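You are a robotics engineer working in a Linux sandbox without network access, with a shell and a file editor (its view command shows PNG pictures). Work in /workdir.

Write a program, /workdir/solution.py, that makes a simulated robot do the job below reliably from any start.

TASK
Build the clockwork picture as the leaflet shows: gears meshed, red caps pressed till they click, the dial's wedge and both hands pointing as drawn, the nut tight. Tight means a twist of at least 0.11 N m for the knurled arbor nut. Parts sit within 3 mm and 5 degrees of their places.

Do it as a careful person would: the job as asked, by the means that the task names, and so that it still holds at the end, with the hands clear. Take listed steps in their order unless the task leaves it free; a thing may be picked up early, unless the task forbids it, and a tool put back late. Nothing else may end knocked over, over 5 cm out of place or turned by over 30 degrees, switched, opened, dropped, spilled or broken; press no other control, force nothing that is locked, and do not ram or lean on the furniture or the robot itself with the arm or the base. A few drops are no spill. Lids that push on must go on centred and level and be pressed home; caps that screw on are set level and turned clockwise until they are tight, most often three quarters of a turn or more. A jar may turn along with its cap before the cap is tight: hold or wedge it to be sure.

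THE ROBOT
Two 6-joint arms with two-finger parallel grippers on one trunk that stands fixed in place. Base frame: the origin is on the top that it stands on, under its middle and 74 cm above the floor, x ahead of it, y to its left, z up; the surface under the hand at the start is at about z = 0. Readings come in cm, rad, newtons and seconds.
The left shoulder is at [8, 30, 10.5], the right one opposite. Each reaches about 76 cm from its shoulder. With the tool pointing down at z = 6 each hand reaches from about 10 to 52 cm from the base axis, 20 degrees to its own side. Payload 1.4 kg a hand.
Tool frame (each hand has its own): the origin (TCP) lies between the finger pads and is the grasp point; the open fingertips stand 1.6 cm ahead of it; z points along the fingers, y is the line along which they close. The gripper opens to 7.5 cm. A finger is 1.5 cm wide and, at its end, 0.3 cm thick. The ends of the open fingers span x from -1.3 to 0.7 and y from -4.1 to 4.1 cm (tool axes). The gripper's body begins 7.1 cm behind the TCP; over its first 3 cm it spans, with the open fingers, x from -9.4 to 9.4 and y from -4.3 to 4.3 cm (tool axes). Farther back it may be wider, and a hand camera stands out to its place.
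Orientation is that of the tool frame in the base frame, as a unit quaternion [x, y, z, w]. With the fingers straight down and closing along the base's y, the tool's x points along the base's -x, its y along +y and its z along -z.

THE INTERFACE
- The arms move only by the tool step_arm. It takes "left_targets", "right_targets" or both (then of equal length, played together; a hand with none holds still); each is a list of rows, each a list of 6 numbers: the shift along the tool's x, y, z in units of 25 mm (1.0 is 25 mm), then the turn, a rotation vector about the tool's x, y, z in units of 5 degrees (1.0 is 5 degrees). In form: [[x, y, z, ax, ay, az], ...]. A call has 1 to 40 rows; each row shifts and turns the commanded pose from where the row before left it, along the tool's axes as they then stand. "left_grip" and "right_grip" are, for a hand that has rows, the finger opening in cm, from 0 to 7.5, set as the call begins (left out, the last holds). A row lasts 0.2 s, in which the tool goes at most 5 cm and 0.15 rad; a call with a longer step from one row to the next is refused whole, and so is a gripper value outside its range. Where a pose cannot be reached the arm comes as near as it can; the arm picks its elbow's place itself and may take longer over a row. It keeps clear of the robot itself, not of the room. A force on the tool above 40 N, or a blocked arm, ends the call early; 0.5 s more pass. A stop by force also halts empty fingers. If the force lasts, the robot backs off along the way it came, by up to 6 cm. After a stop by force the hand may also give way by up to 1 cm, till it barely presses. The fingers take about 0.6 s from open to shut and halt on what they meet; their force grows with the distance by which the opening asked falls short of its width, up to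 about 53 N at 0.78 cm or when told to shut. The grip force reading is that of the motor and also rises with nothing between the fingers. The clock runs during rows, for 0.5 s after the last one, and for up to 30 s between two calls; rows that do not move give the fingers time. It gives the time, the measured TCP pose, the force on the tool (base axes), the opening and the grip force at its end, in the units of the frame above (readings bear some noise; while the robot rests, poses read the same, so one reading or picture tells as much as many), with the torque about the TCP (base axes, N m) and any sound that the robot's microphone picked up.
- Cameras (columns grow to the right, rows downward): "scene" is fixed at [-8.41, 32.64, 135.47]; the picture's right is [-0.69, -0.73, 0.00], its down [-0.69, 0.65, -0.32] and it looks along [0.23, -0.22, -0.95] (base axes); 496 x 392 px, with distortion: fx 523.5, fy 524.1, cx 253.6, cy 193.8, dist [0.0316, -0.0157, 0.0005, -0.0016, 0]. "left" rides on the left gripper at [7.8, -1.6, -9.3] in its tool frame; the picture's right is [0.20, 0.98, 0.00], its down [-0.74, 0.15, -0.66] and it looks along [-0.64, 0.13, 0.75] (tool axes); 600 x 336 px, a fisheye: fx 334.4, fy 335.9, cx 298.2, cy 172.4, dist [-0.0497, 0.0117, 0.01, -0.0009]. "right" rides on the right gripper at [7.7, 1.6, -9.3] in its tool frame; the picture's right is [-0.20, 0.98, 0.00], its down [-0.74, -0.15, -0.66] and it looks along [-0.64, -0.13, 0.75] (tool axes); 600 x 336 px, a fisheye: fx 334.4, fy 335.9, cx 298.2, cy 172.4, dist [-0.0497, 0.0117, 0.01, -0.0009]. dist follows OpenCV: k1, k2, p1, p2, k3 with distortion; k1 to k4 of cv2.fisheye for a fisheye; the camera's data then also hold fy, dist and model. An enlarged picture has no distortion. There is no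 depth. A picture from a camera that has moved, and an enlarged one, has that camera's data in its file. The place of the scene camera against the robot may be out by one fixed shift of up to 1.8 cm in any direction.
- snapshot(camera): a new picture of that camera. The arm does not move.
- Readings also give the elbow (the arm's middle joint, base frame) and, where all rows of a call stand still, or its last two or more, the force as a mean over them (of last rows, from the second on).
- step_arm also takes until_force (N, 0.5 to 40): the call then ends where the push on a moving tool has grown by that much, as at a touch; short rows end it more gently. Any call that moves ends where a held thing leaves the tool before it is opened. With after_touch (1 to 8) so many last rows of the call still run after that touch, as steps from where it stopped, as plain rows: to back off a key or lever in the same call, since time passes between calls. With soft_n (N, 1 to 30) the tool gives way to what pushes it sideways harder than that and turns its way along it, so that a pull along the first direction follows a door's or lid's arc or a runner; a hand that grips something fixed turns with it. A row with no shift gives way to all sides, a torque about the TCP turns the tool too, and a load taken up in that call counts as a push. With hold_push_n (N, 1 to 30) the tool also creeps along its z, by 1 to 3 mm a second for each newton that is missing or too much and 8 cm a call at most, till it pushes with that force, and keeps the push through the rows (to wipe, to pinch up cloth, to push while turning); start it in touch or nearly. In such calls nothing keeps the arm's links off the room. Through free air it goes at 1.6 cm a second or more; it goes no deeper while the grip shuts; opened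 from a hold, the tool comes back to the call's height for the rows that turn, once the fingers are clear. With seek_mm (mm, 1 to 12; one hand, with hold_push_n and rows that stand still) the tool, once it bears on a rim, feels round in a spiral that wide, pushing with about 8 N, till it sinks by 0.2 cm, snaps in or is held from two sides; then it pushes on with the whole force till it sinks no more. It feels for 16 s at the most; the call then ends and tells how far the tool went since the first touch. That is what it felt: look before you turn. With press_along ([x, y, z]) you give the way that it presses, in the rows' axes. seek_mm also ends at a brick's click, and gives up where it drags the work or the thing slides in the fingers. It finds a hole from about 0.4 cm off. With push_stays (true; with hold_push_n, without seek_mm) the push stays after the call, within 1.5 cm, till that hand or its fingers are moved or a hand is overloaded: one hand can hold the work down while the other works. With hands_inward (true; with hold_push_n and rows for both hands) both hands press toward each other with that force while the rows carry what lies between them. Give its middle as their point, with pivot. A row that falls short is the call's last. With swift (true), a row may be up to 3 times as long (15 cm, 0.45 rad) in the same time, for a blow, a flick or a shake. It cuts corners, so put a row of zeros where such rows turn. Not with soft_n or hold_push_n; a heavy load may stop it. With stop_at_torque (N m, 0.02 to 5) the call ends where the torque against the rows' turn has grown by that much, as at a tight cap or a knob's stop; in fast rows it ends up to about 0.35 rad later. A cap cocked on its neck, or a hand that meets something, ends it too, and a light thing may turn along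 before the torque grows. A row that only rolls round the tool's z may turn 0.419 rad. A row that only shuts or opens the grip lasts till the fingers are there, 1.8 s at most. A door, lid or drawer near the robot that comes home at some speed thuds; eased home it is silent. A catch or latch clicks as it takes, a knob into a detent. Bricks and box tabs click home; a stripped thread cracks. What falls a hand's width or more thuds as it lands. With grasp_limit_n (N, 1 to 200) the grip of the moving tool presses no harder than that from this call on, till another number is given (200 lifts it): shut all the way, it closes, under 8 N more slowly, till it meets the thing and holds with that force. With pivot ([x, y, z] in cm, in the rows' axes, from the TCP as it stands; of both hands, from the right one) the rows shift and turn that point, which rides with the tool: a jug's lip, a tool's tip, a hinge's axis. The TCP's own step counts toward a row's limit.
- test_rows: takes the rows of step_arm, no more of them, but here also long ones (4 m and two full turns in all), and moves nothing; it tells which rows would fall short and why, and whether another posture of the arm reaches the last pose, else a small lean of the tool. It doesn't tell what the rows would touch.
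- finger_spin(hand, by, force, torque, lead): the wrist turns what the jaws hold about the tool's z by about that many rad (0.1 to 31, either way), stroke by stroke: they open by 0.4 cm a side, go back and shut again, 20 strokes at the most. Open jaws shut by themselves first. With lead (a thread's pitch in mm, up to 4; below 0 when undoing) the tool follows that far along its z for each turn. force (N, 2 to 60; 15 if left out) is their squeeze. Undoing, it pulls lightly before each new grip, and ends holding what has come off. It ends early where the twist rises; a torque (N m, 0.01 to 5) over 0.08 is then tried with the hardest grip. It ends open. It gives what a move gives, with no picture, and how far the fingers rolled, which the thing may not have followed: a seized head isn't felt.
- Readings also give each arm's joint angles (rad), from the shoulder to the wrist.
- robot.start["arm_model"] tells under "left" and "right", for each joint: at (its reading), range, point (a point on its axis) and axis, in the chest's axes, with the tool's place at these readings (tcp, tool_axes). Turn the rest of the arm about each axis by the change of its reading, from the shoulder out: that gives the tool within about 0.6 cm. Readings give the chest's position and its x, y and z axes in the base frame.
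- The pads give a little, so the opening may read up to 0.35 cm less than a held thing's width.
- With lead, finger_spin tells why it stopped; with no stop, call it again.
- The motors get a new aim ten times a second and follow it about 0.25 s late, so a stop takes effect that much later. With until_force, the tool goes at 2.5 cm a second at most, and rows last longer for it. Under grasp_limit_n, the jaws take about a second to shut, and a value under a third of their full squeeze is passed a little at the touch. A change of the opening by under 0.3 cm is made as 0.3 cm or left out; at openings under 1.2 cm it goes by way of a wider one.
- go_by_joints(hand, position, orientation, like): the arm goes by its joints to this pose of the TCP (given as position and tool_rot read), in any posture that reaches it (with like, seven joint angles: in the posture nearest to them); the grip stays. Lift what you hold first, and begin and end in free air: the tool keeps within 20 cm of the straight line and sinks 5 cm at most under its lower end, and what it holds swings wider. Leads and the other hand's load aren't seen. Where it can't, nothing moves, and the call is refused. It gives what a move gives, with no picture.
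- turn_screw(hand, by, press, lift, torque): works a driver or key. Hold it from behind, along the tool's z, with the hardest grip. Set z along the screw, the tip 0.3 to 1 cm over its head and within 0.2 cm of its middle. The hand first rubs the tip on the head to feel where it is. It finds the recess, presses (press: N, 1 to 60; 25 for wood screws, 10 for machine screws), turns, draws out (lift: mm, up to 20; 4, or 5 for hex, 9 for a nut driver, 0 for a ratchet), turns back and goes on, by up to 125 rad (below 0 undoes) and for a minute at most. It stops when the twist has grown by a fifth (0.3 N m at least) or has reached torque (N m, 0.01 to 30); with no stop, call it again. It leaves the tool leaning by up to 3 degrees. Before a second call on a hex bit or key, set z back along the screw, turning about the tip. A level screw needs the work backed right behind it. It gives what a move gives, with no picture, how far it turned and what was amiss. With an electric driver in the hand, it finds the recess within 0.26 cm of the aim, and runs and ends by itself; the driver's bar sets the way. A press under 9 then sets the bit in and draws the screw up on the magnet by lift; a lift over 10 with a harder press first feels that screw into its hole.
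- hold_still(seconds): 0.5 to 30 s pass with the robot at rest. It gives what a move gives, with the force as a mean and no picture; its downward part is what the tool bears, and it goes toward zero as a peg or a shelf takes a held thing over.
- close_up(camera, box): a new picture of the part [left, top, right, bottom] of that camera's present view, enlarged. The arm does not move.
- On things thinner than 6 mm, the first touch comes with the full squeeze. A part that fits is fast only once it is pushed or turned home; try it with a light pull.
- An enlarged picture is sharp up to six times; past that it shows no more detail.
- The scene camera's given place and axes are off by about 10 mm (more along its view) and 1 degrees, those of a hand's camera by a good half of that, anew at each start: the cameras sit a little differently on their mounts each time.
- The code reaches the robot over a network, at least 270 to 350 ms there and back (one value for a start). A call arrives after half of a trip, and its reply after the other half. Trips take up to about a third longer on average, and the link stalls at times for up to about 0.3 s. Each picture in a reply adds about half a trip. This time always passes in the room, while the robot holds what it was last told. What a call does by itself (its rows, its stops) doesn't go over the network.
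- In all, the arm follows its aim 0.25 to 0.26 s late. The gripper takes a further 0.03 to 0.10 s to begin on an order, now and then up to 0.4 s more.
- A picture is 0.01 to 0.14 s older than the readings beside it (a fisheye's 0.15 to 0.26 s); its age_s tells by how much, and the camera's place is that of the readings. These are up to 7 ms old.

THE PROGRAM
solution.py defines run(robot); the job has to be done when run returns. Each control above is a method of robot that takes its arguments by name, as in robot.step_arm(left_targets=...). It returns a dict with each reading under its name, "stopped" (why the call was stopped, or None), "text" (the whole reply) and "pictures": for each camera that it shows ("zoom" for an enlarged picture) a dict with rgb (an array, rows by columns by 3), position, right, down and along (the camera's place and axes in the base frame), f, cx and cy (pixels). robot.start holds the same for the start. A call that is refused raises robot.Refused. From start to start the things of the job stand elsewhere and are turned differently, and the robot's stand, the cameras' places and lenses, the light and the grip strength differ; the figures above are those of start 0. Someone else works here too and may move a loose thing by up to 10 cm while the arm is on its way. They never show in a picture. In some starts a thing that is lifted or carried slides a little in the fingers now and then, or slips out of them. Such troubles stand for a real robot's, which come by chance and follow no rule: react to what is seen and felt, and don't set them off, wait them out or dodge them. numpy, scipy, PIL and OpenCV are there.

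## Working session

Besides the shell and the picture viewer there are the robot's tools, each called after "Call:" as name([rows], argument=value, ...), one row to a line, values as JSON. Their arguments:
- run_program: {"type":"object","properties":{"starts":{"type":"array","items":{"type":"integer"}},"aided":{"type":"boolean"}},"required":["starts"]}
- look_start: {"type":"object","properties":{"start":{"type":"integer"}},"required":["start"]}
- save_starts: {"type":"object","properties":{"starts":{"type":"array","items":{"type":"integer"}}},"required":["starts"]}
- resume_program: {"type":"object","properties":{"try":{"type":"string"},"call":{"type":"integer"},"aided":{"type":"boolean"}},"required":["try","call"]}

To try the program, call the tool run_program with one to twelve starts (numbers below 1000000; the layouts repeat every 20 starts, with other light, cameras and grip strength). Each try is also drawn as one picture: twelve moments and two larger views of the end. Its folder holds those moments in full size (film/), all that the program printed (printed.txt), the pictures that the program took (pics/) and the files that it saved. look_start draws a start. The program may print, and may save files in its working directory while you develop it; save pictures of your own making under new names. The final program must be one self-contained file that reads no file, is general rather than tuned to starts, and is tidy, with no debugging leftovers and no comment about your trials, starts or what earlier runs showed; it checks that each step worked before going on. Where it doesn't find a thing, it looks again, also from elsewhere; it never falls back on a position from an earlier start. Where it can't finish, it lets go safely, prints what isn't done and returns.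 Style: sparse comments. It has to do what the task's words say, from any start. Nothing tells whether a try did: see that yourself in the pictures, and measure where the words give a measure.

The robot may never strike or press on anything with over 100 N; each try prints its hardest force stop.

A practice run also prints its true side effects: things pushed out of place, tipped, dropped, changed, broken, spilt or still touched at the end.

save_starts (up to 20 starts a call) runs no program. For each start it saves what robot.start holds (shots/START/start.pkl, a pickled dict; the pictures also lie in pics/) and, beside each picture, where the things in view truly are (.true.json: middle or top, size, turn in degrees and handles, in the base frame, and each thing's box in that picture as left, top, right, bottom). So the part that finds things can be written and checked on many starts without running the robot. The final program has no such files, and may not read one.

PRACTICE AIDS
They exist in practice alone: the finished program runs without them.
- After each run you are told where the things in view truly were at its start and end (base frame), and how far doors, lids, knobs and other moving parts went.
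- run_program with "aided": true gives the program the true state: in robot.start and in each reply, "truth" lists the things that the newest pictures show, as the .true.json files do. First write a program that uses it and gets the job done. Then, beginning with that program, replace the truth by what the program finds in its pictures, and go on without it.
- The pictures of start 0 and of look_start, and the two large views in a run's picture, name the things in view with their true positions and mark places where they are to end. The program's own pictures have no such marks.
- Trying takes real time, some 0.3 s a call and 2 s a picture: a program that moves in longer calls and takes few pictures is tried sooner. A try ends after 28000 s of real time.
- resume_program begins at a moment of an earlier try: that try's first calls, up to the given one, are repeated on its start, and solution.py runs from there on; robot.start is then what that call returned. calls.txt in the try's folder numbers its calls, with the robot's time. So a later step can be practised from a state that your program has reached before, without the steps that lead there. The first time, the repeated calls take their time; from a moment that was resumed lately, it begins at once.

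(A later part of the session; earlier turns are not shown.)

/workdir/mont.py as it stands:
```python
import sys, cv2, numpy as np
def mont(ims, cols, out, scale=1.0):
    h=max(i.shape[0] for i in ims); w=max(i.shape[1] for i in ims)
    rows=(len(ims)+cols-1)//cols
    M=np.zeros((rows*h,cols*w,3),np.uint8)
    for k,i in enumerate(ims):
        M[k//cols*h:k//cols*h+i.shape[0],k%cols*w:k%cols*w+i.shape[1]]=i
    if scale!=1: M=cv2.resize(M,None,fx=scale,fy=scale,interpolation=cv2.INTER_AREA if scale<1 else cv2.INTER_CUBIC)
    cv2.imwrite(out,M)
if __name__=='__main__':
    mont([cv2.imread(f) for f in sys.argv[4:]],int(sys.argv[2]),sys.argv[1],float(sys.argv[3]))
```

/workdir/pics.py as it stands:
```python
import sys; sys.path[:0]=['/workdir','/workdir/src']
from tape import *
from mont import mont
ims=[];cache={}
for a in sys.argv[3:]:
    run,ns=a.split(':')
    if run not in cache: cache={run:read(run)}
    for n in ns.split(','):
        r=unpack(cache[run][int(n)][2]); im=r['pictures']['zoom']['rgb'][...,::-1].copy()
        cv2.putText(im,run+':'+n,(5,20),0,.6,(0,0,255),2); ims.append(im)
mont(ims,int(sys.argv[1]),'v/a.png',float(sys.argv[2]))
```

```bash
cd /workdir && awk '$1>=20 && $1<=34' runs/022_start8007/log.txt | grep "black\|step" | cut -c1-150;  awk '$1>=123 && $1<=136' runs/022_start8007/log.txt | grep "black\|step" | cut -c1-150; python pics.py 3 0.66 022_start8007:25,26,27
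```

```text
21    step right 22 [26.09 -36.20 13.03] F [0.46 -0.89 0.39] 0.00   t=46
22    step left 14 [21.83 6.95 14.33] F [-1.29 1.24 -0.74] 0.00   t=50
23 wide black gear [26.31 29.06 1.20] 0.32 79.29
23 wide black gear [8.68 19.18 1.20] 0.17 42.23
23 wide black gear [42.68 1.68 1.20] 0.35 48.64
24    step left 5 [28.12 12.91 13.98] F [0.02 0.29 -0.19] 0.00   t=59
26 wide black gear [26.58 29.44 1.20] 0.34 81.88
26 wide black gear [54.95 12.44 1.20] 0.70 172.87
26 scan black gear [50.58 11.67 2.13] 0.70 172.87 [50.07 11.70 1.51] 39.26
27    step left 5 [32.11 20.02 13.92] F [0.95 -0.13 0.19] 0.00   t=68
30    step left 5 [34.30 27.95 14.04] F [0.13 0.22 -0.39] 0.00   t=71
33    step left 5 [33.20 36.29 13.95] F [0.50 0.80 0.24] 0.00   t=75
123 ===== black gear
123 choose black gear [(1066, 'l', False)]
123 SETBACK the black gear is out of reach 
124    step left 14 [24.91 9.58 14.18] F [1.23 -0.75 0.75] 0.00   t=218
125 wide black gear [26.47 29.12 1.20] 0.21 51.23
125 wide black gear [40.71 17.49 2.50] 0.41 72.74
126 scan black gear [40.41 18.65 2.89] 0.24 36.39 [39.99 19.11 1.92] 20.64
126 wide black gear [9.47 19.25 1.20] 0.18 42.87
126 wide black gear [39.18 5.37 2.50] 0.24 61.60
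126 wide black gear [37.59 -0.88 1.20] 0.14 33.78
127    step left 5 [30.25 16.03 14.09] F [-0.32 0.49 -0.33] 0.00   t=223
128 wide black gear [26.65 29.52 1.20] 0.34 83.70
128 wide black gear [43.53 29.27 1.20] 0.42 103.68
129 scan black gear [42.62 29.01 0.96] 0.17 40.49 [41.08 27.80 2.40] 4.73
129 wide black gear [41.20 17.82 2.50] 0.32 78.02
129 wide black gear [53.03 18.27 1.20] 0.25 61.92
130    step left 5 [33.21 23.67 13.88] F [1.13 0.15 0.80] 0.00   t=229
131 wide black gear [43.93 29.94 1.20] 0.23 57.99
131 wide black gear [53.81 37.44 1.20] 0.22 54.39
131 wide black gear [59.18 36.56 1.20] 0.18 47.32
132    step left 5 [34.08 31.99 14.05] F [-0.90 0.09 -0.10] 0.00   t=234
134    step left 5 [32.19 40.02 13.99] F [-0.63 0.06 -0.37] 0.00   t=236
135 wide black gear [29.86 56.18 1.20] 0.68 168.78
136 scan black gear [29.60 56.75 1.31] 0.80 198.16 [29.71 56.53 0.73] 0.46
136 choose black gear [(60, 'l', False), (0, 'l', True)]Traceback (most recent call last):
  File "/workdir/pics.py", line 9, in <module>
    r=unpack(cache[run][int(n)][2]); im=r['pictures']['zoom']['rgb'][...,::-1].copy()
                                        ~~~~~~~~~~~~~^^^^^^^^
KeyError: 'zoom'
```

View /workdir/v/a.png

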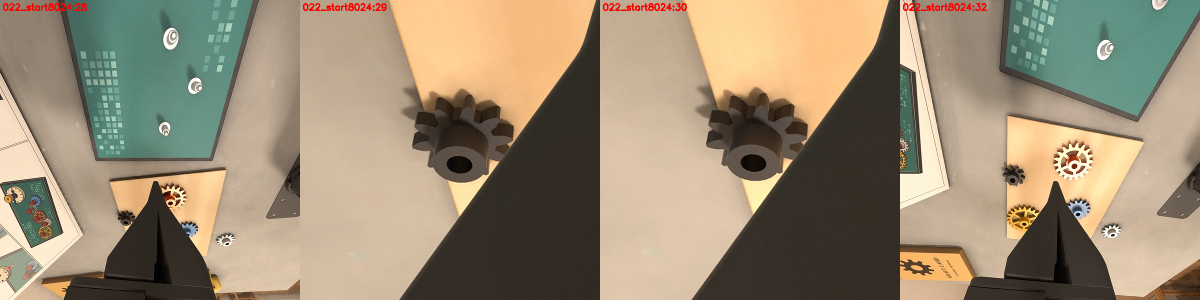

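```bash
cd /workdir && python pics.py 2 0.8 022_start8007:25,26
```

```text
(no output)
```

View /workdir/v/a.png

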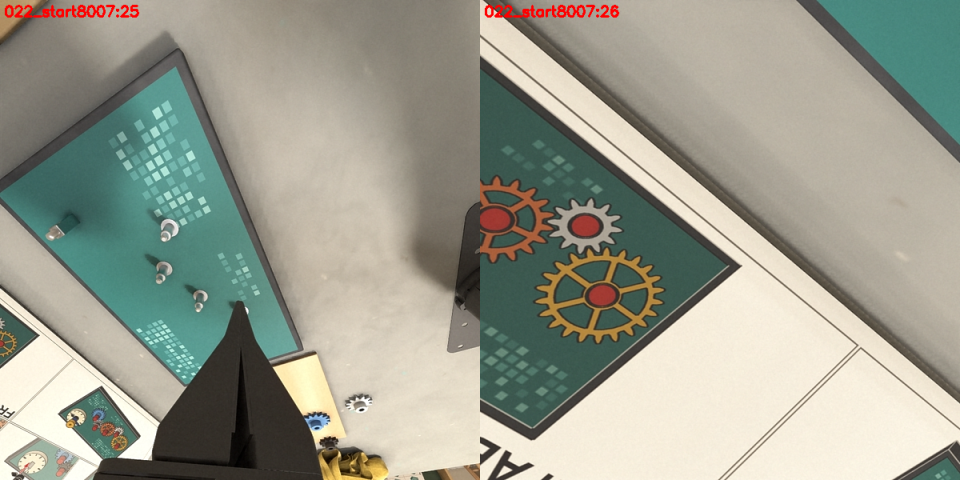

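```bash
cd /workdir && awk '$1>=381 && $1<=760' runs/022_start8024/log.txt | grep "choose\|look\|SETB\|halfway\|PECK\|=====\|left the tool\|scan cap.* 0\.[6-9]. [0-9]" | cut -c1-130
```

```text
381 ===== cap
381 choose cap [(124, 'l', False), (62, 'r', False), (90, 'r', True)]
384 look cap 0.80 102.99 [30.58 -19.17 0.87] [0.04 0.08 0.07] 0.00
384 choose cap [(127, 'l', False), (61, 'r', False), (90, 'r', True)]
386 look cap 0.78 102.00 [30.59 -19.11 0.87] [0.01 0.05 -0.00] 0.00
390 halfway 0.10 2923 1.18 [30.62 1.24 1.72 -0.00 0.00 0.00]
391    step right 23 [15.87 -1.09 8.61] F [-0.59 -0.02 -0.21] 0.00 stopped in row 23 (right hand): the held thing left the tool  t
391 SETBACK the cap left the fingers 
391 choose cap [(73, 'r', False), (90, 'r', True)]
393 look cap 0.74 95.99 [25.15 -30.76 0.95] [0.63 -0.07 0.05] 0.00
393 choose cap [(73, 'r', False), (90, 'r', True)]
395 look cap 0.74 95.65 [25.16 -30.64 0.97] [0.01 0.13 0.02] 0.00
399 halfway 0.05 2928 1.56 [30.59 1.24 1.88 -0.00 0.00 0.00]
402 halfway 0.05 2896 0.38 [31.54 1.25 1.87 -0.00 0.00 0.00]
406 choose cap [(84, 'l', False), (0, 'l', True), (84, 'r', False), (89, 'r', True)]
409 look cap 0.92 137.95 [16.38 1.98 1.03] [0.47 2.06 -1.08] 178.47
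409 choose cap [(242, 'l', False), (244, 'r', False)]
411 look cap 0.89 144.56 [16.39 1.81 1.17] [0.01 -0.17 0.14] 178.77
411 choose cap [(239, 'l', False), (267, 'r', False)]
413 look cap 0.88 156.40 [16.23 1.73 1.17] [-0.16 -0.08 0.00] 178.69
417 halfway 149.94 2896 109.98 [23.09 1.58 1.93 1.21 -0.65 0.25]
421 halfway 149.94 2850 107.60 [23.08 1.58 1.93 1.21 -0.65 0.25]
425 choose cap [(154, 'l', False)]
427 look cap 0.91 117.92 [6.34 53.11 1.25] [-0.33 0.52 -0.64] 86.73
427 choose cap [(156, 'l', False)]
429 look cap 0.91 115.10 [6.17 53.07 1.27] [-0.17 -0.04 0.01] 86.85
433 halfway 49.98 2850 5.25 [23.14 1.56 1.81 -1.21 0.57 0.22]
436 halfway 49.98 2944 5.49 [23.14 1.56 1.82 -1.21 0.57 0.22]
440 choose cap [(108, 'l', False), (0, 'l', True)]
442 look cap 0.83 106.74 [5.69 52.77 0.96] [0.05 0.12 -0.42] 0.00
442 choose cap [(108, 'l', False), (0, 'l', True)]
444 look cap 0.81 105.49 [5.68 52.78 1.01] [-0.01 0.01 0.05] 0.00
449    step left 26 [31.00 27.85 8.60] F [-0.30 -1.60 -0.70] 0.00 stopped in row 19 (left hand): the held thing left the tool  t=8
449 SETBACK the cap left the fingers 
449 choose cap [(266, 'l', False), (263, 'r', False)]
452 look cap 0.88 156.42 [16.67 -10.87 0.76] [-0.01 -0.06 0.24] 178.56
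452 choose cap [(273, 'l', False), (265, 'r', False)]
454 look cap 0.81 147.04 [16.83 -10.82 0.71] [0.16 0.05 -0.05] 178.55
458 halfway 150.13 2946 113.12 [23.54 0.89 1.79 1.21 -0.65 0.25]
461 halfway 150.13 2977 113.34 [23.57 0.86 1.78 -1.21 0.65 0.25]
465 choose cap [(181, 'l', False), (178, 'r', False)]
467 look cap 0.82 104.48 [21.42 -11.99 1.40] [1.13 -0.08 -0.23] 88.99
467 choose cap [(189, 'l', False), (179, 'r', False)]
469 look cap 0.91 113.35 [21.46 -11.98 1.39] [0.04 0.01 -0.01] 89.41
473 halfway 50.03 2977 6.89 [23.75 0.85 1.76 -1.02 0.52 0.32]
476 halfway 50.03 3008 6.45 [22.68 1.08 1.76 -1.02 0.52 0.32]
479 halfway 50.03 3007 6.38 [22.68 1.08 1.77 -1.02 0.52 0.32]
483 choose cap [(141, 'l', False), (9, 'l', True), (132, 'r', False), (89, 'r', True)]
486 look cap 0.81 104.19 [16.19 -10.06 1.20] [0.55 -0.17 0.24] 0.00
486 choose cap [(138, 'l', False), (6, 'l', True), (140, 'r', False), (97, 'r', True)]
488 look cap 0.78 101.55 [16.21 -10.08 1.25] [0.03 -0.01 0.06] 0.00
501 PECK cap 0 [-0.01 -0.03 0.19] 
504 ===== cap
504 choose cap [(235, 'r', False)]
507 look cap 0.93 92.79 [18.40 -35.00 1.10] [0.48 -0.29 0.84] 0.00
507 choose cap [(84, 'r', False), (61, 'r', True)]
509 look cap 0.81 104.71 [18.54 -34.84 0.79] [0.14 0.16 -0.31] 0.00
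525 PECK cap 0 [0.01 0.05 0.90] 
528 PECK cap 1 [-0.04 -0.11 0.90] 
531 PECK cap 2 [-0.04 0.07 0.94] 
534 PECK cap 3 [0.58 0.89 0.17] 
534 SETBACK the cap does not go on 
536 halfway 0.05 3013 0.94 [33.22 1.30 1.76 0.00 0.00 -0.00]
539 halfway 0.05 2965 0.53 [33.46 1.27 1.80 -0.00 0.00 -0.00]
543 choose cap [(60, 'l', False), (0, 'l', True), (60, 'r', False), (36, 'r', True)]
546 look cap 0.90 142.02 [16.17 1.55 1.01] [0.23 -0.38 0.04] 178.64
546 choose cap [(218, 'l', False), (221, 'r', False)]
548 look cap 0.88 157.04 [16.04 1.32 1.21] [-0.13 -0.23 0.20] 178.69
552 halfway 150.01 2965 110.31 [23.09 1.58 1.91 1.21 -0.65 0.25]
554    step left 11 [13.19 52.63 8.83] F [0.10 -1.70 -0.80] 0.00 stopped in row 4 (left hand): the held thing left the tool  t=112
554 SETBACK the cap left the fingers 
557 scan cap [18.19 52.33 1.20] 0.82 101.87 [19.22 52.48 0.53] 90.06
558 scan cap [27.32 36.96 1.20] 0.90 160.74 [28.54 36.41 0.85] 177.21
563 choose cap [(227, 'l', False)]
565 look cap 0.88 155.63 [29.62 36.24 1.18] [1.11 -0.19 1.02] 178.23
565 choose cap [(224, 'l', False)]
567 look cap 0.86 158.48 [29.54 36.02 0.97] [-0.08 -0.22 -0.20] 178.38
571 halfway 140.09 3014 85.57 [23.08 0.60 1.97 -1.22 0.57 0.21]
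574 halfway 140.09 3020 85.56 [23.08 0.60 1.97 -1.22 0.57 0.21]
578 choose cap [(149, 'l', False)]
580 look cap 0.90 115.05 [24.20 43.49 1.23] [0.08 -0.00 -0.19] 87.27
580 choose cap [(141, 'l', False)]
582 look cap 0.91 115.30 [24.32 43.49 1.27] [0.13 0.00 0.04] 87.34
586 halfway 50.14 3020 5.37 [23.18 0.58 1.76 -1.21 0.57 0.22]
589 halfway 50.14 3020 5.58 [23.18 0.58 1.77 -1.21 0.57 0.22]
593 choose cap [(96, 'l', False), (0, 'l', True)]
595 look cap 0.82 106.92 [24.68 43.63 1.11] [0.18 0.26 -0.34] 0.00
595 choose cap [(96, 'l', False), (0, 'l', True)]
597 look cap 0.81 104.67 [24.65 43.58 1.10] [-0.04 -0.05 -0.01] 0.00
610 PECK cap 0 [-0.02 -0.00 0.16] 
613 ===== cap
613 choose cap [(126, 'l', False)]
615 look cap 0.82 106.74 [18.91 52.38 0.95] [0.36 0.11 0.42] 90.55
615 choose cap [(126, 'l', False)]
617 look cap 0.92 118.13 [18.96 52.31 1.01] [0.05 -0.07 0.06] 87.92
621 halfway 59.55 3028 8.40 [23.19 1.25 1.96 -1.21 0.57 0.22]
624 halfway 64.16 3035 9.86 [23.16 1.25 2.10 -1.21 0.57 0.21]
628 choose cap [(72, 'l', False), (0, 'l', True)]
630 look cap 0.85 109.68 [12.57 52.16 0.76] [0.18 0.17 -0.35] 0.00
630 choose cap [(72, 'l', False), (0, 'l', True)]
632 look cap 0.79 102.79 [12.58 52.21 0.81] [0.01 0.05 0.04] 0.00
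645 PECK cap 0 [-0.05 0.03 0.34] 
648 ===== cap
698 scan cap [48.30 12.75 1.20] 0.62 72.17 [48.82 12.05 -0.86] 40.85
734 scan cap [16.25 -1.30 1.20] 0.81 107.56 [16.37 -0.84 -0.37] 1.49
736 scan cap [21.67 0.64 2.50] 0.33 18.76 [23.00 0.95 2.03] 22.43
739 choose cap [(61, 'l', False), (1, 'l', True), (60, 'r', False), (2, 'r', True)]
742 look cap 0.82 107.23 [16.05 -1.24 1.00] [-0.32 -0.41 0.67] 0.00
742 choose cap [(61, 'l', False), (1, 'l', True), (68, 'r', False), (10, 'r', True)]
744 look cap 0.86 110.70 [15.94 -1.25 1.02] [-0.11 -0.01 0.02] 0.00
757 PECK cap 0 [-0.04 -0.01 0.14] 
760 ===== dial
760 choose dial [(66, 'r', False), (10, 'r', True)]
```

```bash
cd /workdir && ls && wc -l src/*.py && cat src/geo.py src/arm.py
```

```text
Ts.pkl
__pycache__
a_cue.py
a_joint.py
a_wall.py
body.pkl
build.py
calib.py
capT.pkl
dev0.py
dv.py
gear.pkl
kin.py
lastview.py
lg.py
lint.py
m_body.py
m_body2.py
m_body3.py
m_body4.py
m_body5.py
m_cap.py
m_cap2.py
m_f2.py
m_f3.py
m_fing.py
m_gear.py
m_slate.py
m_small.py
mont.py
o_cap.py
o_col.py
o_cue.py
o_cue2.py
o_flat.py
o_fp.py
o_loadstat.py
o_loc.py
o_moves.py
o_other.py
o_plan.py
o_plan2.py
o_rep.py
o_stroke.py
o_stroke2.py
o_tint.py
o_tint2.py
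o_track.py
pics
pics.py
prof.py
runs
shots
slate.pkl
sm.py
small.pkl
sol_v15.py
solution.py
src
src_v12
src_v13
src_v14
src_v15
src_v16
start0
stub.py
tape.py
truth.py
v
  224 src/arm.py
  246 src/bench.py
    9 src/devlog.py
  263 src/fit.py
   96 src/geo.py
  490 src/job.py
  153 src/parts.py
  215 src/plan.py
  152 src/search.py
 1848 total
import contextlib
import itertools
import weakref

import cv2
from devlog import log, extra
import numpy as np
from scipy.spatial import ConvexHull
from scipy.spatial.transform import Rotation

UP = np.array([0.0, 0.0, 1.0])
DOWN = np.diag([-1.0, 1.0, -1.0])
DEG = np.pi / 180
norm = np.linalg.norm


def unit(v):
    return v / (norm(v, axis=-1, keepdims=True) + 1e-12)


def wrap(a, period=2 * np.pi):
    return (a + period / 2) % period - period / 2


def rot(v):
    return cv2.Rodrigues(np.asarray(v, float))[0]


def rotvec(R):
    return Rotation.from_matrix(R).as_rotvec()


def rot_z(a):
    return rot([0, 0, a])


def angle(a, b):
    return np.arctan2(norm(np.cross(a, b)), a @ b)


def turn_onto(a, b):
    axis = np.cross(a, b)
    if norm(axis) < 1e-9:
        axis = np.cross(a, [0.6, 0.8, 0.0])
    return rot(unit(axis) * angle(a, b))


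def frame(R=None, p=(0, 0, 0)):
    T = np.eye(4)
    if R is not None:
        T[:3, :3] = R
    T[:3, 3] = p
    return T


def inv(T):
    return frame(T[:3, :3].T, -T[:3, :3].T @ T[:3, 3])


def apply(T, X):
    return np.asarray(X, float) @ T[:3, :3].T + T[:3, 3]


def shifted(T, d):
    return frame(T[:3, :3], T[:3, 3] + d)


def turned(T, R, about):
    return frame(R @ T[:3, :3], about + R @ (T[:3, 3] - about))


def turn_between(A, B):
    return norm(rotvec(A[..., :3, :3] @ B[:3, :3].T), axis=-1)


def gap(A, B):
    return norm(A[:3, 3] - B[:3, 3]), turn_between(A, B)


def heading(v):
    return np.arctan2(v[1], v[0])


def off_line(points, a, b):
    """The distance, seen from above, of points from the line between a and b."""
    p, d = (points - a)[..., :2], (b - a)[..., :2]
    return norm(p - d * np.clip((p * d).sum(-1) / (d * d).sum(-1), 0, 1)[..., None], axis=-1)


def ring(r, n, phase=0.0):
    a = phase + np.arange(n) * 2 * np.pi / n
    return r * np.c_[np.cos(a), np.sin(a)]


def box(w, h, at=(0, 0)):
    return np.array([[-w, -h], [w, -h], [w, h], [-w, h]]) / 2 + at
from parts import *

REAL_JOINTS = [0, 1, 3, 4, 5, 6]
STILL = [0.0] * 6
WIDE = [75, 0, 525, 168]
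# Points on the left gripper, and how far the robot keeps each from the axis of that arm's base.
BULGES = np.array([[9.5, -2.2, -5.7], [9.6, -1.6, -10.7], [-1.7, 3.4, -4.2], [-2.1, -1.7, -4.2]])
KEEP_OFF = np.array([5.9, 7.3, 9.8, 11.4])


class Setback(Exception):
    """A step did not work out."""


class Lost(Setback):
    """A part is nowhere to be found."""


class Astray(Setback):
    """An arm does not see the slate where it was."""

    def __init__(self, arm):
        super().__init__("the slate is not where it was")
        self.arm = arm


class Chain:
    """Kinematics of one arm; all methods also take stacks of poses."""

    def __init__(self, start, side):
        model, chest = start["arm_model"][side], np.array(start["chest position"])
        self.at, self.range, axes, points = (np.array(model[key], float)[REAL_JOINTS]
                                             for key in ("at", "range", "axis", "point"))
        self.axes, self.points = unit(axes), points + chest
        self.base = self.points[0] * [1, 1, 0]
        self.home = frame(Rotation.from_matrix(np.array(model["tool_axes"]).T).as_matrix(), model["tcp"] + chest)
        self.twists = np.zeros((6, 4, 4))
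        self.twists[:, :3, :3] = np.cross(np.eye(3), self.axes[:, None])
        self.twists[:, :3, 3] = np.cross(self.points, self.axes)

    def forward(self, q):
        T, screws = np.eye(4), []
        for i, twist in enumerate(self.twists):
            a = (q[..., i] - self.at[i])[..., None, None]
            T = T @ (np.eye(4) + np.sin(a) * twist + (1 - np.cos(a)) * (twist @ twist))
            screws.append((T[..., :3, :3] @ self.axes[i], T[..., :3, :3] @ self.points[i] + T[..., :3, 3]))
        T = T @ self.home
        return T, np.stack([np.concatenate([np.cross(w, T[..., :3, 3] - p), 20 * w], -1) for w, p in screws], -1)

    def solve(self, T):
        """Joint angles for the poses T and how far (rad) they stay inside their ranges."""
        azimuth = np.arctan2(T[..., 1, 3] - self.base[1], T[..., 0, 3] - self.base[0])
        yaw = np.arctan2(-T[..., 0, 1] - T[..., 1, 0], T[..., 1, 1] - T[..., 0, 0])
        q = self.at + azimuth[..., None] * np.eye(6)[0] * self.axes[0, 2]
        q[..., 5] += wrap(yaw - azimuth) * np.sign(self.axes[5, 2])
        for _ in range(14):
            now, J = self.forward(q)
            spin = 10 * np.cross(now[..., :3, :3], T[..., :3, :3], axis=-2).sum(-1)
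            error = np.concatenate([T[..., :3, 3] - now[..., :3, 3], spin], -1)[..., None]
            Jt = np.swapaxes(J, -1, -2)
            step = np.linalg.solve(Jt @ J + 0.2 * np.eye(6), Jt @ error)[..., 0]
            q = q + step / np.maximum(1, np.abs(step).max(-1, keepdims=True) / 0.5)
            if np.abs(error).max() < 1e-3:
                break
        slack = np.minimum(q - self.range[:, 0], self.range[:, 1] - q).min(-1)
        return q, np.where(np.abs(error).max((-1, -2)) < 0.02, slack, -1.0)

    def polar(self, T):
        """A pose as radius, azimuth, height, roll and two leans about the arm's own base."""
        p = T[:3, 3] - self.base
        M = rot_z(-heading(p)) @ T[:3, :3] @ DOWN
        lean = turn_onto(UP, M[:, 2])
        return np.r_[norm(p[:2]), heading(p), p[2], heading(lean.T @ M[:, 0]), rotvec(lean)[:2]]

    def pose(self, radius, azimuth, height, roll=0.0, lean_x=0.0, lean_y=0.0):
        R = rot_z(azimuth)
        return frame(R @ rot([lean_x, lean_y, 0]) @ rot_z(roll) @ DOWN, self.base + R @ [radius, 0, height])


class Arm:
    def __init__(self, robot, side):
        self.robot, self.side, self.way = robot, side, 1 if side == "left" else -1
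        self.chain = Chain(robot.start, side)
        self.parked = self.chain.pose(21, 0.3 * self.way, 13)
        self.offsets, self.heard = np.zeros(6), ""
        self.note(robot.start)
        self.lens = lens = robot.start["pictures"][side]
        axes = Rotation.from_matrix(np.c_[lens["right"], lens["down"], lens["along"]]).as_matrix()
        self.mount = inv(self.reading) @ frame(axes, lens["position"])
        self.load, self.measured, self.white = None, False, np.ones(3)

    def note(self, reply):
        value = {key[len(self.side) + 1:]: v for key, v in reply.items() if key.startswith(self.side + "_")}
        self.reading = frame(Rotation.from_quat(value["tool_rot"]).as_matrix(), value["position"])
        self.joints = np.array(value["joint angles"])[REAL_JOINTS]
        self.opening = value["opening"]
        self.force = np.array(value.get("mean force", value["contact_force"]))
        self.reply, self.heard = reply, self.heard + str(reply.get("heard") or "")
        self.tool = self.corrected(self.offsets)
        return reply

    def corrected(self, offsets):
        """The tool's pose if each joint truly stands off its reading by these offsets."""
        read, true = self.chain.forward(np.array([self.joints, self.joints + offsets]))[0]
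        return true @ inv(read) @ self.reading

    @property
    def eye(self):
        return self.tool @ self.mount

    def clearance(self, T):
        """How far the gripper is from being halted at the column or the foot of its own arm."""
        x, y, z = np.moveaxis(T[..., :3, :3] @ (BULGES * [1, self.way, 1]).T
                              + (T[..., :3, 3] - self.chain.base)[..., None], -2, 0)
        column = norm([x, y, np.maximum(0, z - 9.05)], axis=0)
        foot = norm([x - 1.8, np.maximum(0, np.abs(y) - 8.9), np.maximum(0, z - 6.1)], axis=0) + 5.55
        return (np.minimum(column, foot) - KEEP_OFF).min(-1)

    def slack(self, T):
        """How far the poses T are inside what the arm can do, in rad of a joint; below 0 they are not."""
        q, slack = self.chain.solve(T)
        q = q - self.offsets
        inside = np.minimum(q - self.chain.range[:, 0], self.chain.range[:, 1] - q).min(-1)
        return np.where(slack > -1, np.minimum(inside, 0.04 * (self.clearance(T) - 0.5)), -1.0)

    def raised(self, T, height, radii=(0, np.inf)):
        """The pose T at another height, leaning or shifted outward as far as the arm needs."""
        radius, azimuth, _, roll, lean_x, lean_y = self.chain.polar(T)
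        radius = np.clip(radius, *radii)
        changes = sorted(itertools.product(range(16), np.arange(0, max(0.1, 21 - radius), 1.0)), key=sum)
        poses = np.array([self.chain.pose(radius + out, azimuth, height, roll, lean_x * (1 - k / 16),
                                          lean_y - 3 * k * DEG) for k, out in changes])
        return poses[np.minimum(self.slack(poses), 0.04).argmax()]

    def travel(self, *stops, height, **options):
        """Goes up to the height, across neither too near nor too far out, and down through the stops."""
        up = [self.raised(self.tool, height)] if self.tool[2, 3] < height - 0.3 else []
        over = self.raised(stops[0], max(height, stops[0][2, 3]))
        ends = up[0] if up else self.tool, over
        far = 39 if gap(*ends)[1] > 25 * DEG else np.inf
        across = [self.raised(T, T[2, 3], (19, far)) for T in ends if not 18 < self.chain.polar(T)[0] < far + 1]
        return self.move(*up, *across, over, *stops, **options)

    def rows(self, stops, stride):
        """Rows through the given tool poses, on arcs round the base."""
        path = [self.tool]
        for T in stops:
            a, b = self.chain.polar(path[-1]), self.chain.polar(T)
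            d = b - a
            length = norm([d[0], d[1] * max(a[0], b[0]), d[2]])
            n = int(max(length / stride, (abs(d[1] + d[3]) + norm(d[4:])) / 0.11)) + 1
            path += [self.chain.pose(*(a + d * k / n)) for k in range(1, n + 1)]
        path = np.array(path)
        q, slack = self.chain.solve(path)
        known = np.flatnonzero(slack > -1)
        fixes = self.chain.forward(q - self.offsets)[0] @ np.linalg.inv(self.chain.forward(q)[0])
        fixes = fixes[known[np.abs(known - np.arange(len(path))[:, None]).argmin(axis=1)]]
        path = fixes @ path
        steps = np.linalg.inv(path[:-1]) @ path[1:]
        return np.c_[steps[:, :3, 3] / 2.5, rotvec(steps[:, :3, :3]) / (5 * DEG)].tolist()

    def step(self, rows, grip=None, **options):
        if grip is not None:
            options[self.side + "_grip"] = float(grip)
        self.note(self.robot.step_arm(**{self.side + "_targets": rows}, **options))
        log("   step", self.side, len(rows), self.tool[:3, 3], "F", self.force, self.opening, (self.reply["stopped"] or "").split(";")[0].replace("the force on the tool changed by as much as was asked", "touch"), extra(self.reply))
        return self.reply

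    def move(self, *stops, grip=None, stride=3.0, **options):
        rows = self.rows(stops, stride) + [STILL]
        for k in range(0, len(rows), 40):
            reply = self.step(rows[k:k + 40], grip, **options)
            if "would meet" in reply["text"]:
                out = (self.tool[:3, 3] - self.chain.base) * [1, 1, 0]
                self.step(self.rows([shifted(self.tool, 4 * (UP + np.sign(24 - norm(out)) * unit(out)))], 1.0))
                raise Setback("the hand is too near the robot itself")
            if reply["stopped"]:
                return False
        return True

    def grip(self, opening, **options):
        self.step([STILL] * 4, opening, **options)

    def solids(self, load=True):
        """The gripper, and what it holds, in the camera frame."""
        tool = inv(self.mount)
        out = [(tool, PALM)] + [(tool @ frame(p=(0, side * self.opening / 2, 0)), piece)
                                for side, pieces in FINGERS.items() for piece in pieces]
        if load and self.load:
            out += [(tool @ self.load.in_hand, piece) for piece in self.load.kind.solids]
        return out

    def pixels(self, P):
        """Where points in the camera frame lie in the fisheye picture."""
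        off = norm(P[..., :2], axis=-1, keepdims=True)
        a = np.arctan2(off, P[..., 2:])
        a = a * np.polyval([*self.lens["dist"][::-1], 1], a * a)
        return P[..., :2] / (off + 1e-9) * a * [self.lens["f"], self.lens["fy"]] + [self.lens["cx"], self.lens["cy"]]

    def sees(self, P, margin=12):
        uv = self.pixels(P)
        return ((uv > margin) & (uv < np.array(self.lens["rgb"].shape[1::-1]) - margin)).all(-1)

    def picture(self, frame_box):
        return View(self.robot.close_up(camera=self.side, box=[float(v) for v in frame_box])["pictures"]["zoom"])

    def zoom(self, P, radius):
        """A picture of a ball about the point P of the camera frame."""
        size = np.array(self.lens["rgb"].shape[1::-1])
        half = np.clip(self.lens["f"] * np.arctan(radius / norm(P)), 52, size[1] / 2 - 1)
        middle = np.clip(self.pixels(P), half, size - half)
        return self.picture([*(middle - half), *(middle + half)])

    def find_fingers(self):
        """Corrects the camera's place on the gripper from a picture of the open fingers."""
        view, shape, given = self.picture([150, 100, 450, 230]), finger_shape(self.opening), inv(self.mount)
        edges = EdgeMap(view, 3)
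        seeds = [edges.search(shape, shifted(given, [0, 0, dz]), 1.5) for dz in np.arange(-1.5, 1.6, 0.2)]
        prior = given, np.diag([1, 1, 1, 3e4, 3e4, 3e4])
        best = best_of(*(fit(view, shape, seed.T, (8, 5, 4, 3), prior=prior) for seed in leading(seeds, 4)))
        log("fingers", best.score, (inv(best.T) - self.mount)[:3, 3])
        if best.score > 0.65:
            self.mount = inv(best.T)
        return best.score > 0.65
```

```bash
cd /workdir && cat src/bench.py
```

```text
from search import *

GOOD = 0.55
CARRY_HEIGHT, EMPTY_HEIGHT = 8.6, 10.5
WALL_DISTANCE = 64.0
AHEAD = np.array([29.0, 0.0, 0.0])
SLATE_BOX = [110, 10, 490, 250]


class Part:
    def __init__(self, kind, pose):
        self.kind, self.pose = kind, pose
        self.in_hand = None

    @property
    def middle(self):
        return apply(self.pose, [0, 0, self.kind.height / 2])

    @property
    def tilt(self):
        return angle(self.pose[:3, 2], UP)


class Bench:
    """What is known of the table: the slate, the loose parts, the fitted parts and the free places."""

    def __init__(self, robot):
        self.left, self.right = self.arms = Arm(robot, "left"), Arm(robot, "right")
        self.slate = None
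        self.loose, self.fitted, self.floor = [], [], {}
        self.doubt = np.diag([(1.3 * DEG) ** 2] * 12 + [0.0] * 3)

    def learn(self, arm, seen):
        """Takes in the slate as a camera sees it; a sighting far from all before means that it was moved."""
        self.doubt += np.diag([(0.05 * DEG) ** 2] * 12 + [1e-3, 1e-3, 1e-6])
        if self.slate is None or not self.update(arm, seen, 60):
            found = arm.eye @ seen
            self.slate = frame(rot_z(heading(found[:3, 0])), [*found[:2, 3], SLATE_TOP])
            self.doubt[12:, 12:] += np.diag([25, 25, 0.1])
            self.update(arm, seen, np.inf)

    def update(self, arm, seen, limit):
        """A Kalman step on the joints' offsets and the slate's place, unless the surprise is over the limit."""
        state = np.r_[self.left.offsets, self.right.offsets, self.slate[:2, 3], heading(self.slate[:3, 0])]
        first = 6 * self.arms.index(arm)

        def miss(x):
            sighted = frame(rot_z(x[14]), [*x[12:14], SLATE_TOP]) @ inv(arm.mount @ seen)
            modelled = arm.corrected(x[first:first + 6])
            return np.r_[sighted[:3, 3] - modelled[:3, 3], rotvec(sighted[:3, :3] @ modelled[:3, :3].T)]

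        error = miss(state)
        J = np.array([miss(state + step) - error for step in 1e-4 * np.eye(15)]).T / 1e-4
        weight = np.linalg.inv(J @ self.doubt @ J.T + np.diag([0.2] * 3 + [0.5 * DEG] * 3) ** 2)
        log("surprise", error @ weight @ error)
        if error @ weight @ error > limit:
            return False
        gain = self.doubt @ J.T @ weight
        state -= gain @ error
        self.doubt -= gain @ J @ self.doubt
        log("learn", arm.side, error[:3], error[3:] / DEG, "->", miss(state)[:3], miss(state)[3:] / DEG, state[first:first + 6] / DEG, state[12:14], state[14] / DEG)
        self.slate = frame(rot_z(state[14]), [*state[12:14], SLATE_TOP])
        for each, offsets in zip(self.arms, (state[:6], state[6:12])):
            each.offsets, each.tool = offsets, each.corrected(offsets)
        return True

    def cover(self, arm, slate):
        """What hides the slate, which is given in the camera frame."""
        poses = [(slate @ p.pose, p) for p in self.fitted] + [(inv(arm.eye) @ p.pose, p) for p in self.loose]
        return screen(arm.solids() + [(T, piece) for T, p in poses if norm(T[:3, 3]) < 35 for piece in p.kind.solids])

    def cover_of(self, arm, part, slate=None):
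        """What hides a part: the gripper, and on the slate the posts and the parts above it."""
        if slate is None:
            return screen(arm.solids(False))
        T, level = inv(arm.eye) @ slate, (inv(slate) @ part.pose)[2, 3]
        above = [(T @ p.pose, piece) for p in self.fitted if p.pose[2, 3] > level + 0.4 for piece in p.kind.solids]
        return screen(arm.solids(False) + above + [(T, piece) for piece in POSTS if part.kind is not CAP])

    def sight(self, arm, last=None):
        """The slate's pose as this arm's camera has it from where it is."""
        view = arm.picture(SLATE_BOX)
        T = inv(arm.eye) @ (self.slate if last is None else last)
        hidden = self.cover(arm, T)
        found = fit(view, SLATE, T, (5, 3, 2, 2), hidden, limit=900)
        if last is None or found.score < 0.7:
            seeds = [view.edge_map(T[2, 3]).search(SLATE, shifted(T, [0, 0, d]), 2, hidden) for d in (-0.5, 0, 0.5)]
            for seed in leading(seeds, 2):
                other = fit(view, SLATE, seed.T, (9, 6, 4, 3, 2, 2), self.cover(arm, seed.T), limit=900)
                found = best_of(found, other)
        log("sight", found.score, found.count, gap(found.T, T)[0])
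        if found.score < GOOD or found.count < 40:
            found = Overview(arm).slate()
            log("sight wide", found.score, found.count)
            if found.score < 0.5 or found.count < 40:
                raise Astray(arm)
            last = None
        if last is None:
            self.learn(arm, found.T)
        return arm.eye @ found.T

    def other(self, arm):
        return self.right if arm is self.left else self.left

    def stand_back(self, arm):
        if gap(arm.tool, arm.parked)[0] > 2:
            arm.travel(arm.parked, height=EMPTY_HEIGHT)

    def make_way(self, arm):
        self.stand_back(self.other(arm))

    def face_slate(self, arm, short, azimuth, height, roll, grip):
        """Brings a hand toward the slate, short of its middle and off to one side."""
        self.make_way(arm)
        aim = (AHEAD if self.slate is None else self.slate[:3, 3]) - arm.chain.base
        T = arm.chain.pose(np.clip(norm(aim[:2]) - short, 20, 36), heading(aim) + arm.way * azimuth * DEG, height,
                           arm.way * roll * DEG)
        arm.travel(arm.raised(T, height), height=EMPTY_HEIGHT, grip=grip)

    def find_slate(self, arm):
        """Looks at the slate from several sides, which also shows how the arm's joints are out."""
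        sightings = 0
        for station in ((14, 7, 16, 0), (9, 27, 12, -70), (11, -10, 12, 45),
                        (16, -13, 16, 0), (16, 32, 16, 0), (16, 67, 16, 0)):
            self.face_slate(arm, *station, grip=0 if arm.measured else 7.5)
            if not arm.measured:
                arm.measured = arm.find_fingers()
                arm.grip(0)
            picture = Overview(arm)
            found = picture.slate()
            log("slate", found.score, found.count)
            if arm.measured and found.score > 0.5 and found.count > 120:
                self.learn(arm, found.T)
                sightings += 1
            if sightings == 3:
                return
        if not sightings:
            raise Setback("the slate was not found")

    def on_slate(self, points, margin=0.0):
        return (np.abs(apply(inv(self.slate), points)[..., :2]) < np.array([13.5, 8.5]) + margin).all(-1)

    def everything(self):
        return self.loose + [Part(p.kind, self.slate @ p.pose) for p in self.fitted]

    def missing(self, kind):
        return sum(p.kind is kind for p in self.loose + self.fitted) < (len(AXLES) if kind is CAP else 1)

    def remember(self, kind, pose):
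        part = Part(kind, pose)
        self.loose = [p for p in self.loose
                      if p.kind is not kind or kind is CAP and norm(p.middle - part.middle) > 1.5] + [part]
        return part

    def is_fitted(self, part):
        gaps = [apply(self.slate, p.middle) - part.middle for p in self.fitted if p.kind is part.kind]
        return any(norm(d) < 1.2 or norm(d) < 2 and abs(d[2]) < 0.6 for d in gaps)

    def identify(self, arm, picture, kind, spot):
        """The part of this kind that lies near the spot, if there is one."""
        found, view = Fit(None), picture.view
        if kind.large:
            found = locate(view, kind, picture.eye, spot, 1.5, picture.hidden)
            log("wide", kind.name, spot, found.score, found.count)
            if found.score < 0.37:
                return None
            spot = Part(kind, picture.eye @ found.T).middle
        if found.score < 0.68:
            view = arm.zoom(apply(inv(picture.eye), spot), kind.radius + 1)
            found = locate(view, kind, picture.eye, spot, 0.8, picture.hidden)
        part = Part(kind, picture.eye @ found.T)
        log("scan", kind.name, spot, found.score, found.count, part.pose[:3, 3], part.tilt / DEG)
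        sure = found.score > (0.68 if part.middle[0] > self.back + 4 else GOOD) and found.count > 35
        return part if sure and has_colour(arm, view, kind, found.T) and not self.is_fitted(part) else None

    def scan(self, arm, kinds, thorough, tried):
        """Takes a wide picture and looks closely at each place where one of these parts may lie."""
        picture = Overview(arm)
        self.floor.update(picture.floor())
        eye = picture.eye[:3, 3]
        proposals = [(kind, spot) for kind in kinds for spot in picture.spots(
            kind, kind.colour, 0.25 if thorough else 0.4 if kind.large else 0.55)[:8 if kind is CAP else 4]]
        proposals += [(kind, spot) for kind in kinds if thorough or kind.large
                      for spot in picture.spots(kind, "busy", 0.35)[:6]]
        for kind, spot in proposals:
            if self.on_slate(spot, -0.5):
                spot = eye + (spot - eye) * (eye[2] - 2.5) / (eye[2] - spot[2])
            known = any(norm((p.middle - spot)[:2]) < (p.kind.radius if p.kind.large and not (
                kind is CAP and self.on_slate(spot)) else 1.3) for p in self.everything())
            distance = min(norm(spot - a.chain.base) for a in self.arms)
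            if known or not (self.missing(kind) or kind is CAP) or not 11 < distance < 54 or norm(spot) < 10:
                continue
            if self.on_slate(spot) and not thorough or sum(k is kind and norm(p - spot) < 1.5 for k, p in tried) > 1:
                continue
            part = self.identify(arm, picture, kind, spot)
            if part:
                self.remember(kind, part.pose)
            elif not picture.hidden(apply(inv(picture.eye), spot + ring(kind.radius, 6) @ np.eye(2, 3))).any():
                tried.append((kind, spot))

    @property
    def back(self):
        """The x of the slate's farthest corner, behind which the leaflet stands."""
        return apply(self.slate, box(27, 17) @ np.eye(2, 3))[:, 0].max()

    @property
    def wall(self):
        """The y beyond which the room's side wall may stand."""
        return self.slate[1, 3] - WALL_DISTANCE

    def watch(self, arm, radius, azimuth, roll):
        """Brings the camera over the table, short of the wall."""
        azimuth = max(azimuth, np.arcsin(np.clip((self.wall + 12 - arm.chain.base[1]) / radius, -1, 1)))
        arm.travel(arm.chain.pose(radius, azimuth, 14, roll), height=EMPTY_HEIGHT, grip=0)

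    def survey(self, arm, kinds, roll=90, shift=0, thorough=False):
        way, tried = arm.way, []
        self.make_way(arm)
        for azimuth in np.arange(-55, 70, 17) + shift:
            self.watch(arm, 28 if roll else 24, way * azimuth * DEG, way * roll * DEG)
            self.scan(arm, kinds, thorough, tried)
            some, every = any(p.kind in kinds for p in self.loose), not any(map(self.missing, kinds))
            if (some if thorough else every and azimuth > 0) or arm.tool[1, 3] < self.wall + 13:
                return

    def hunt(self, kind, near=None):
        """Finds a loose part of this kind: round the place where it was last, then all over the table."""
        def found():
            return [p for p in self.loose if p.kind is kind]

        arms = self.arms if kind in GEARS.values() else self.arms[::-1]
        if near is not None:
            arm = min(self.arms, key=lambda a: norm(near - a.chain.base))
            radius, azimuth, tried = norm((near - arm.chain.base)[:2]), heading(near - arm.chain.base), []
            self.make_way(arm)
            for side in (-1, 1, 0):
                if not found():
                    at = np.clip(radius, 20, 31) if side else np.clip(radius - 7, 16, 25)
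                    self.watch(arm, at, azimuth - side * 9 / at, side * 80 * DEG)
                    self.scan(arm, [kind], True, tried)
        for roll, shift in ((90, 8), (0, -5), (-90, 30)):
            for arm in arms:
                if not found():
                    self.survey(arm, [kind], roll, shift, True)
        if not found():
            raise Lost(f"no loose {kind.name} was found")
```

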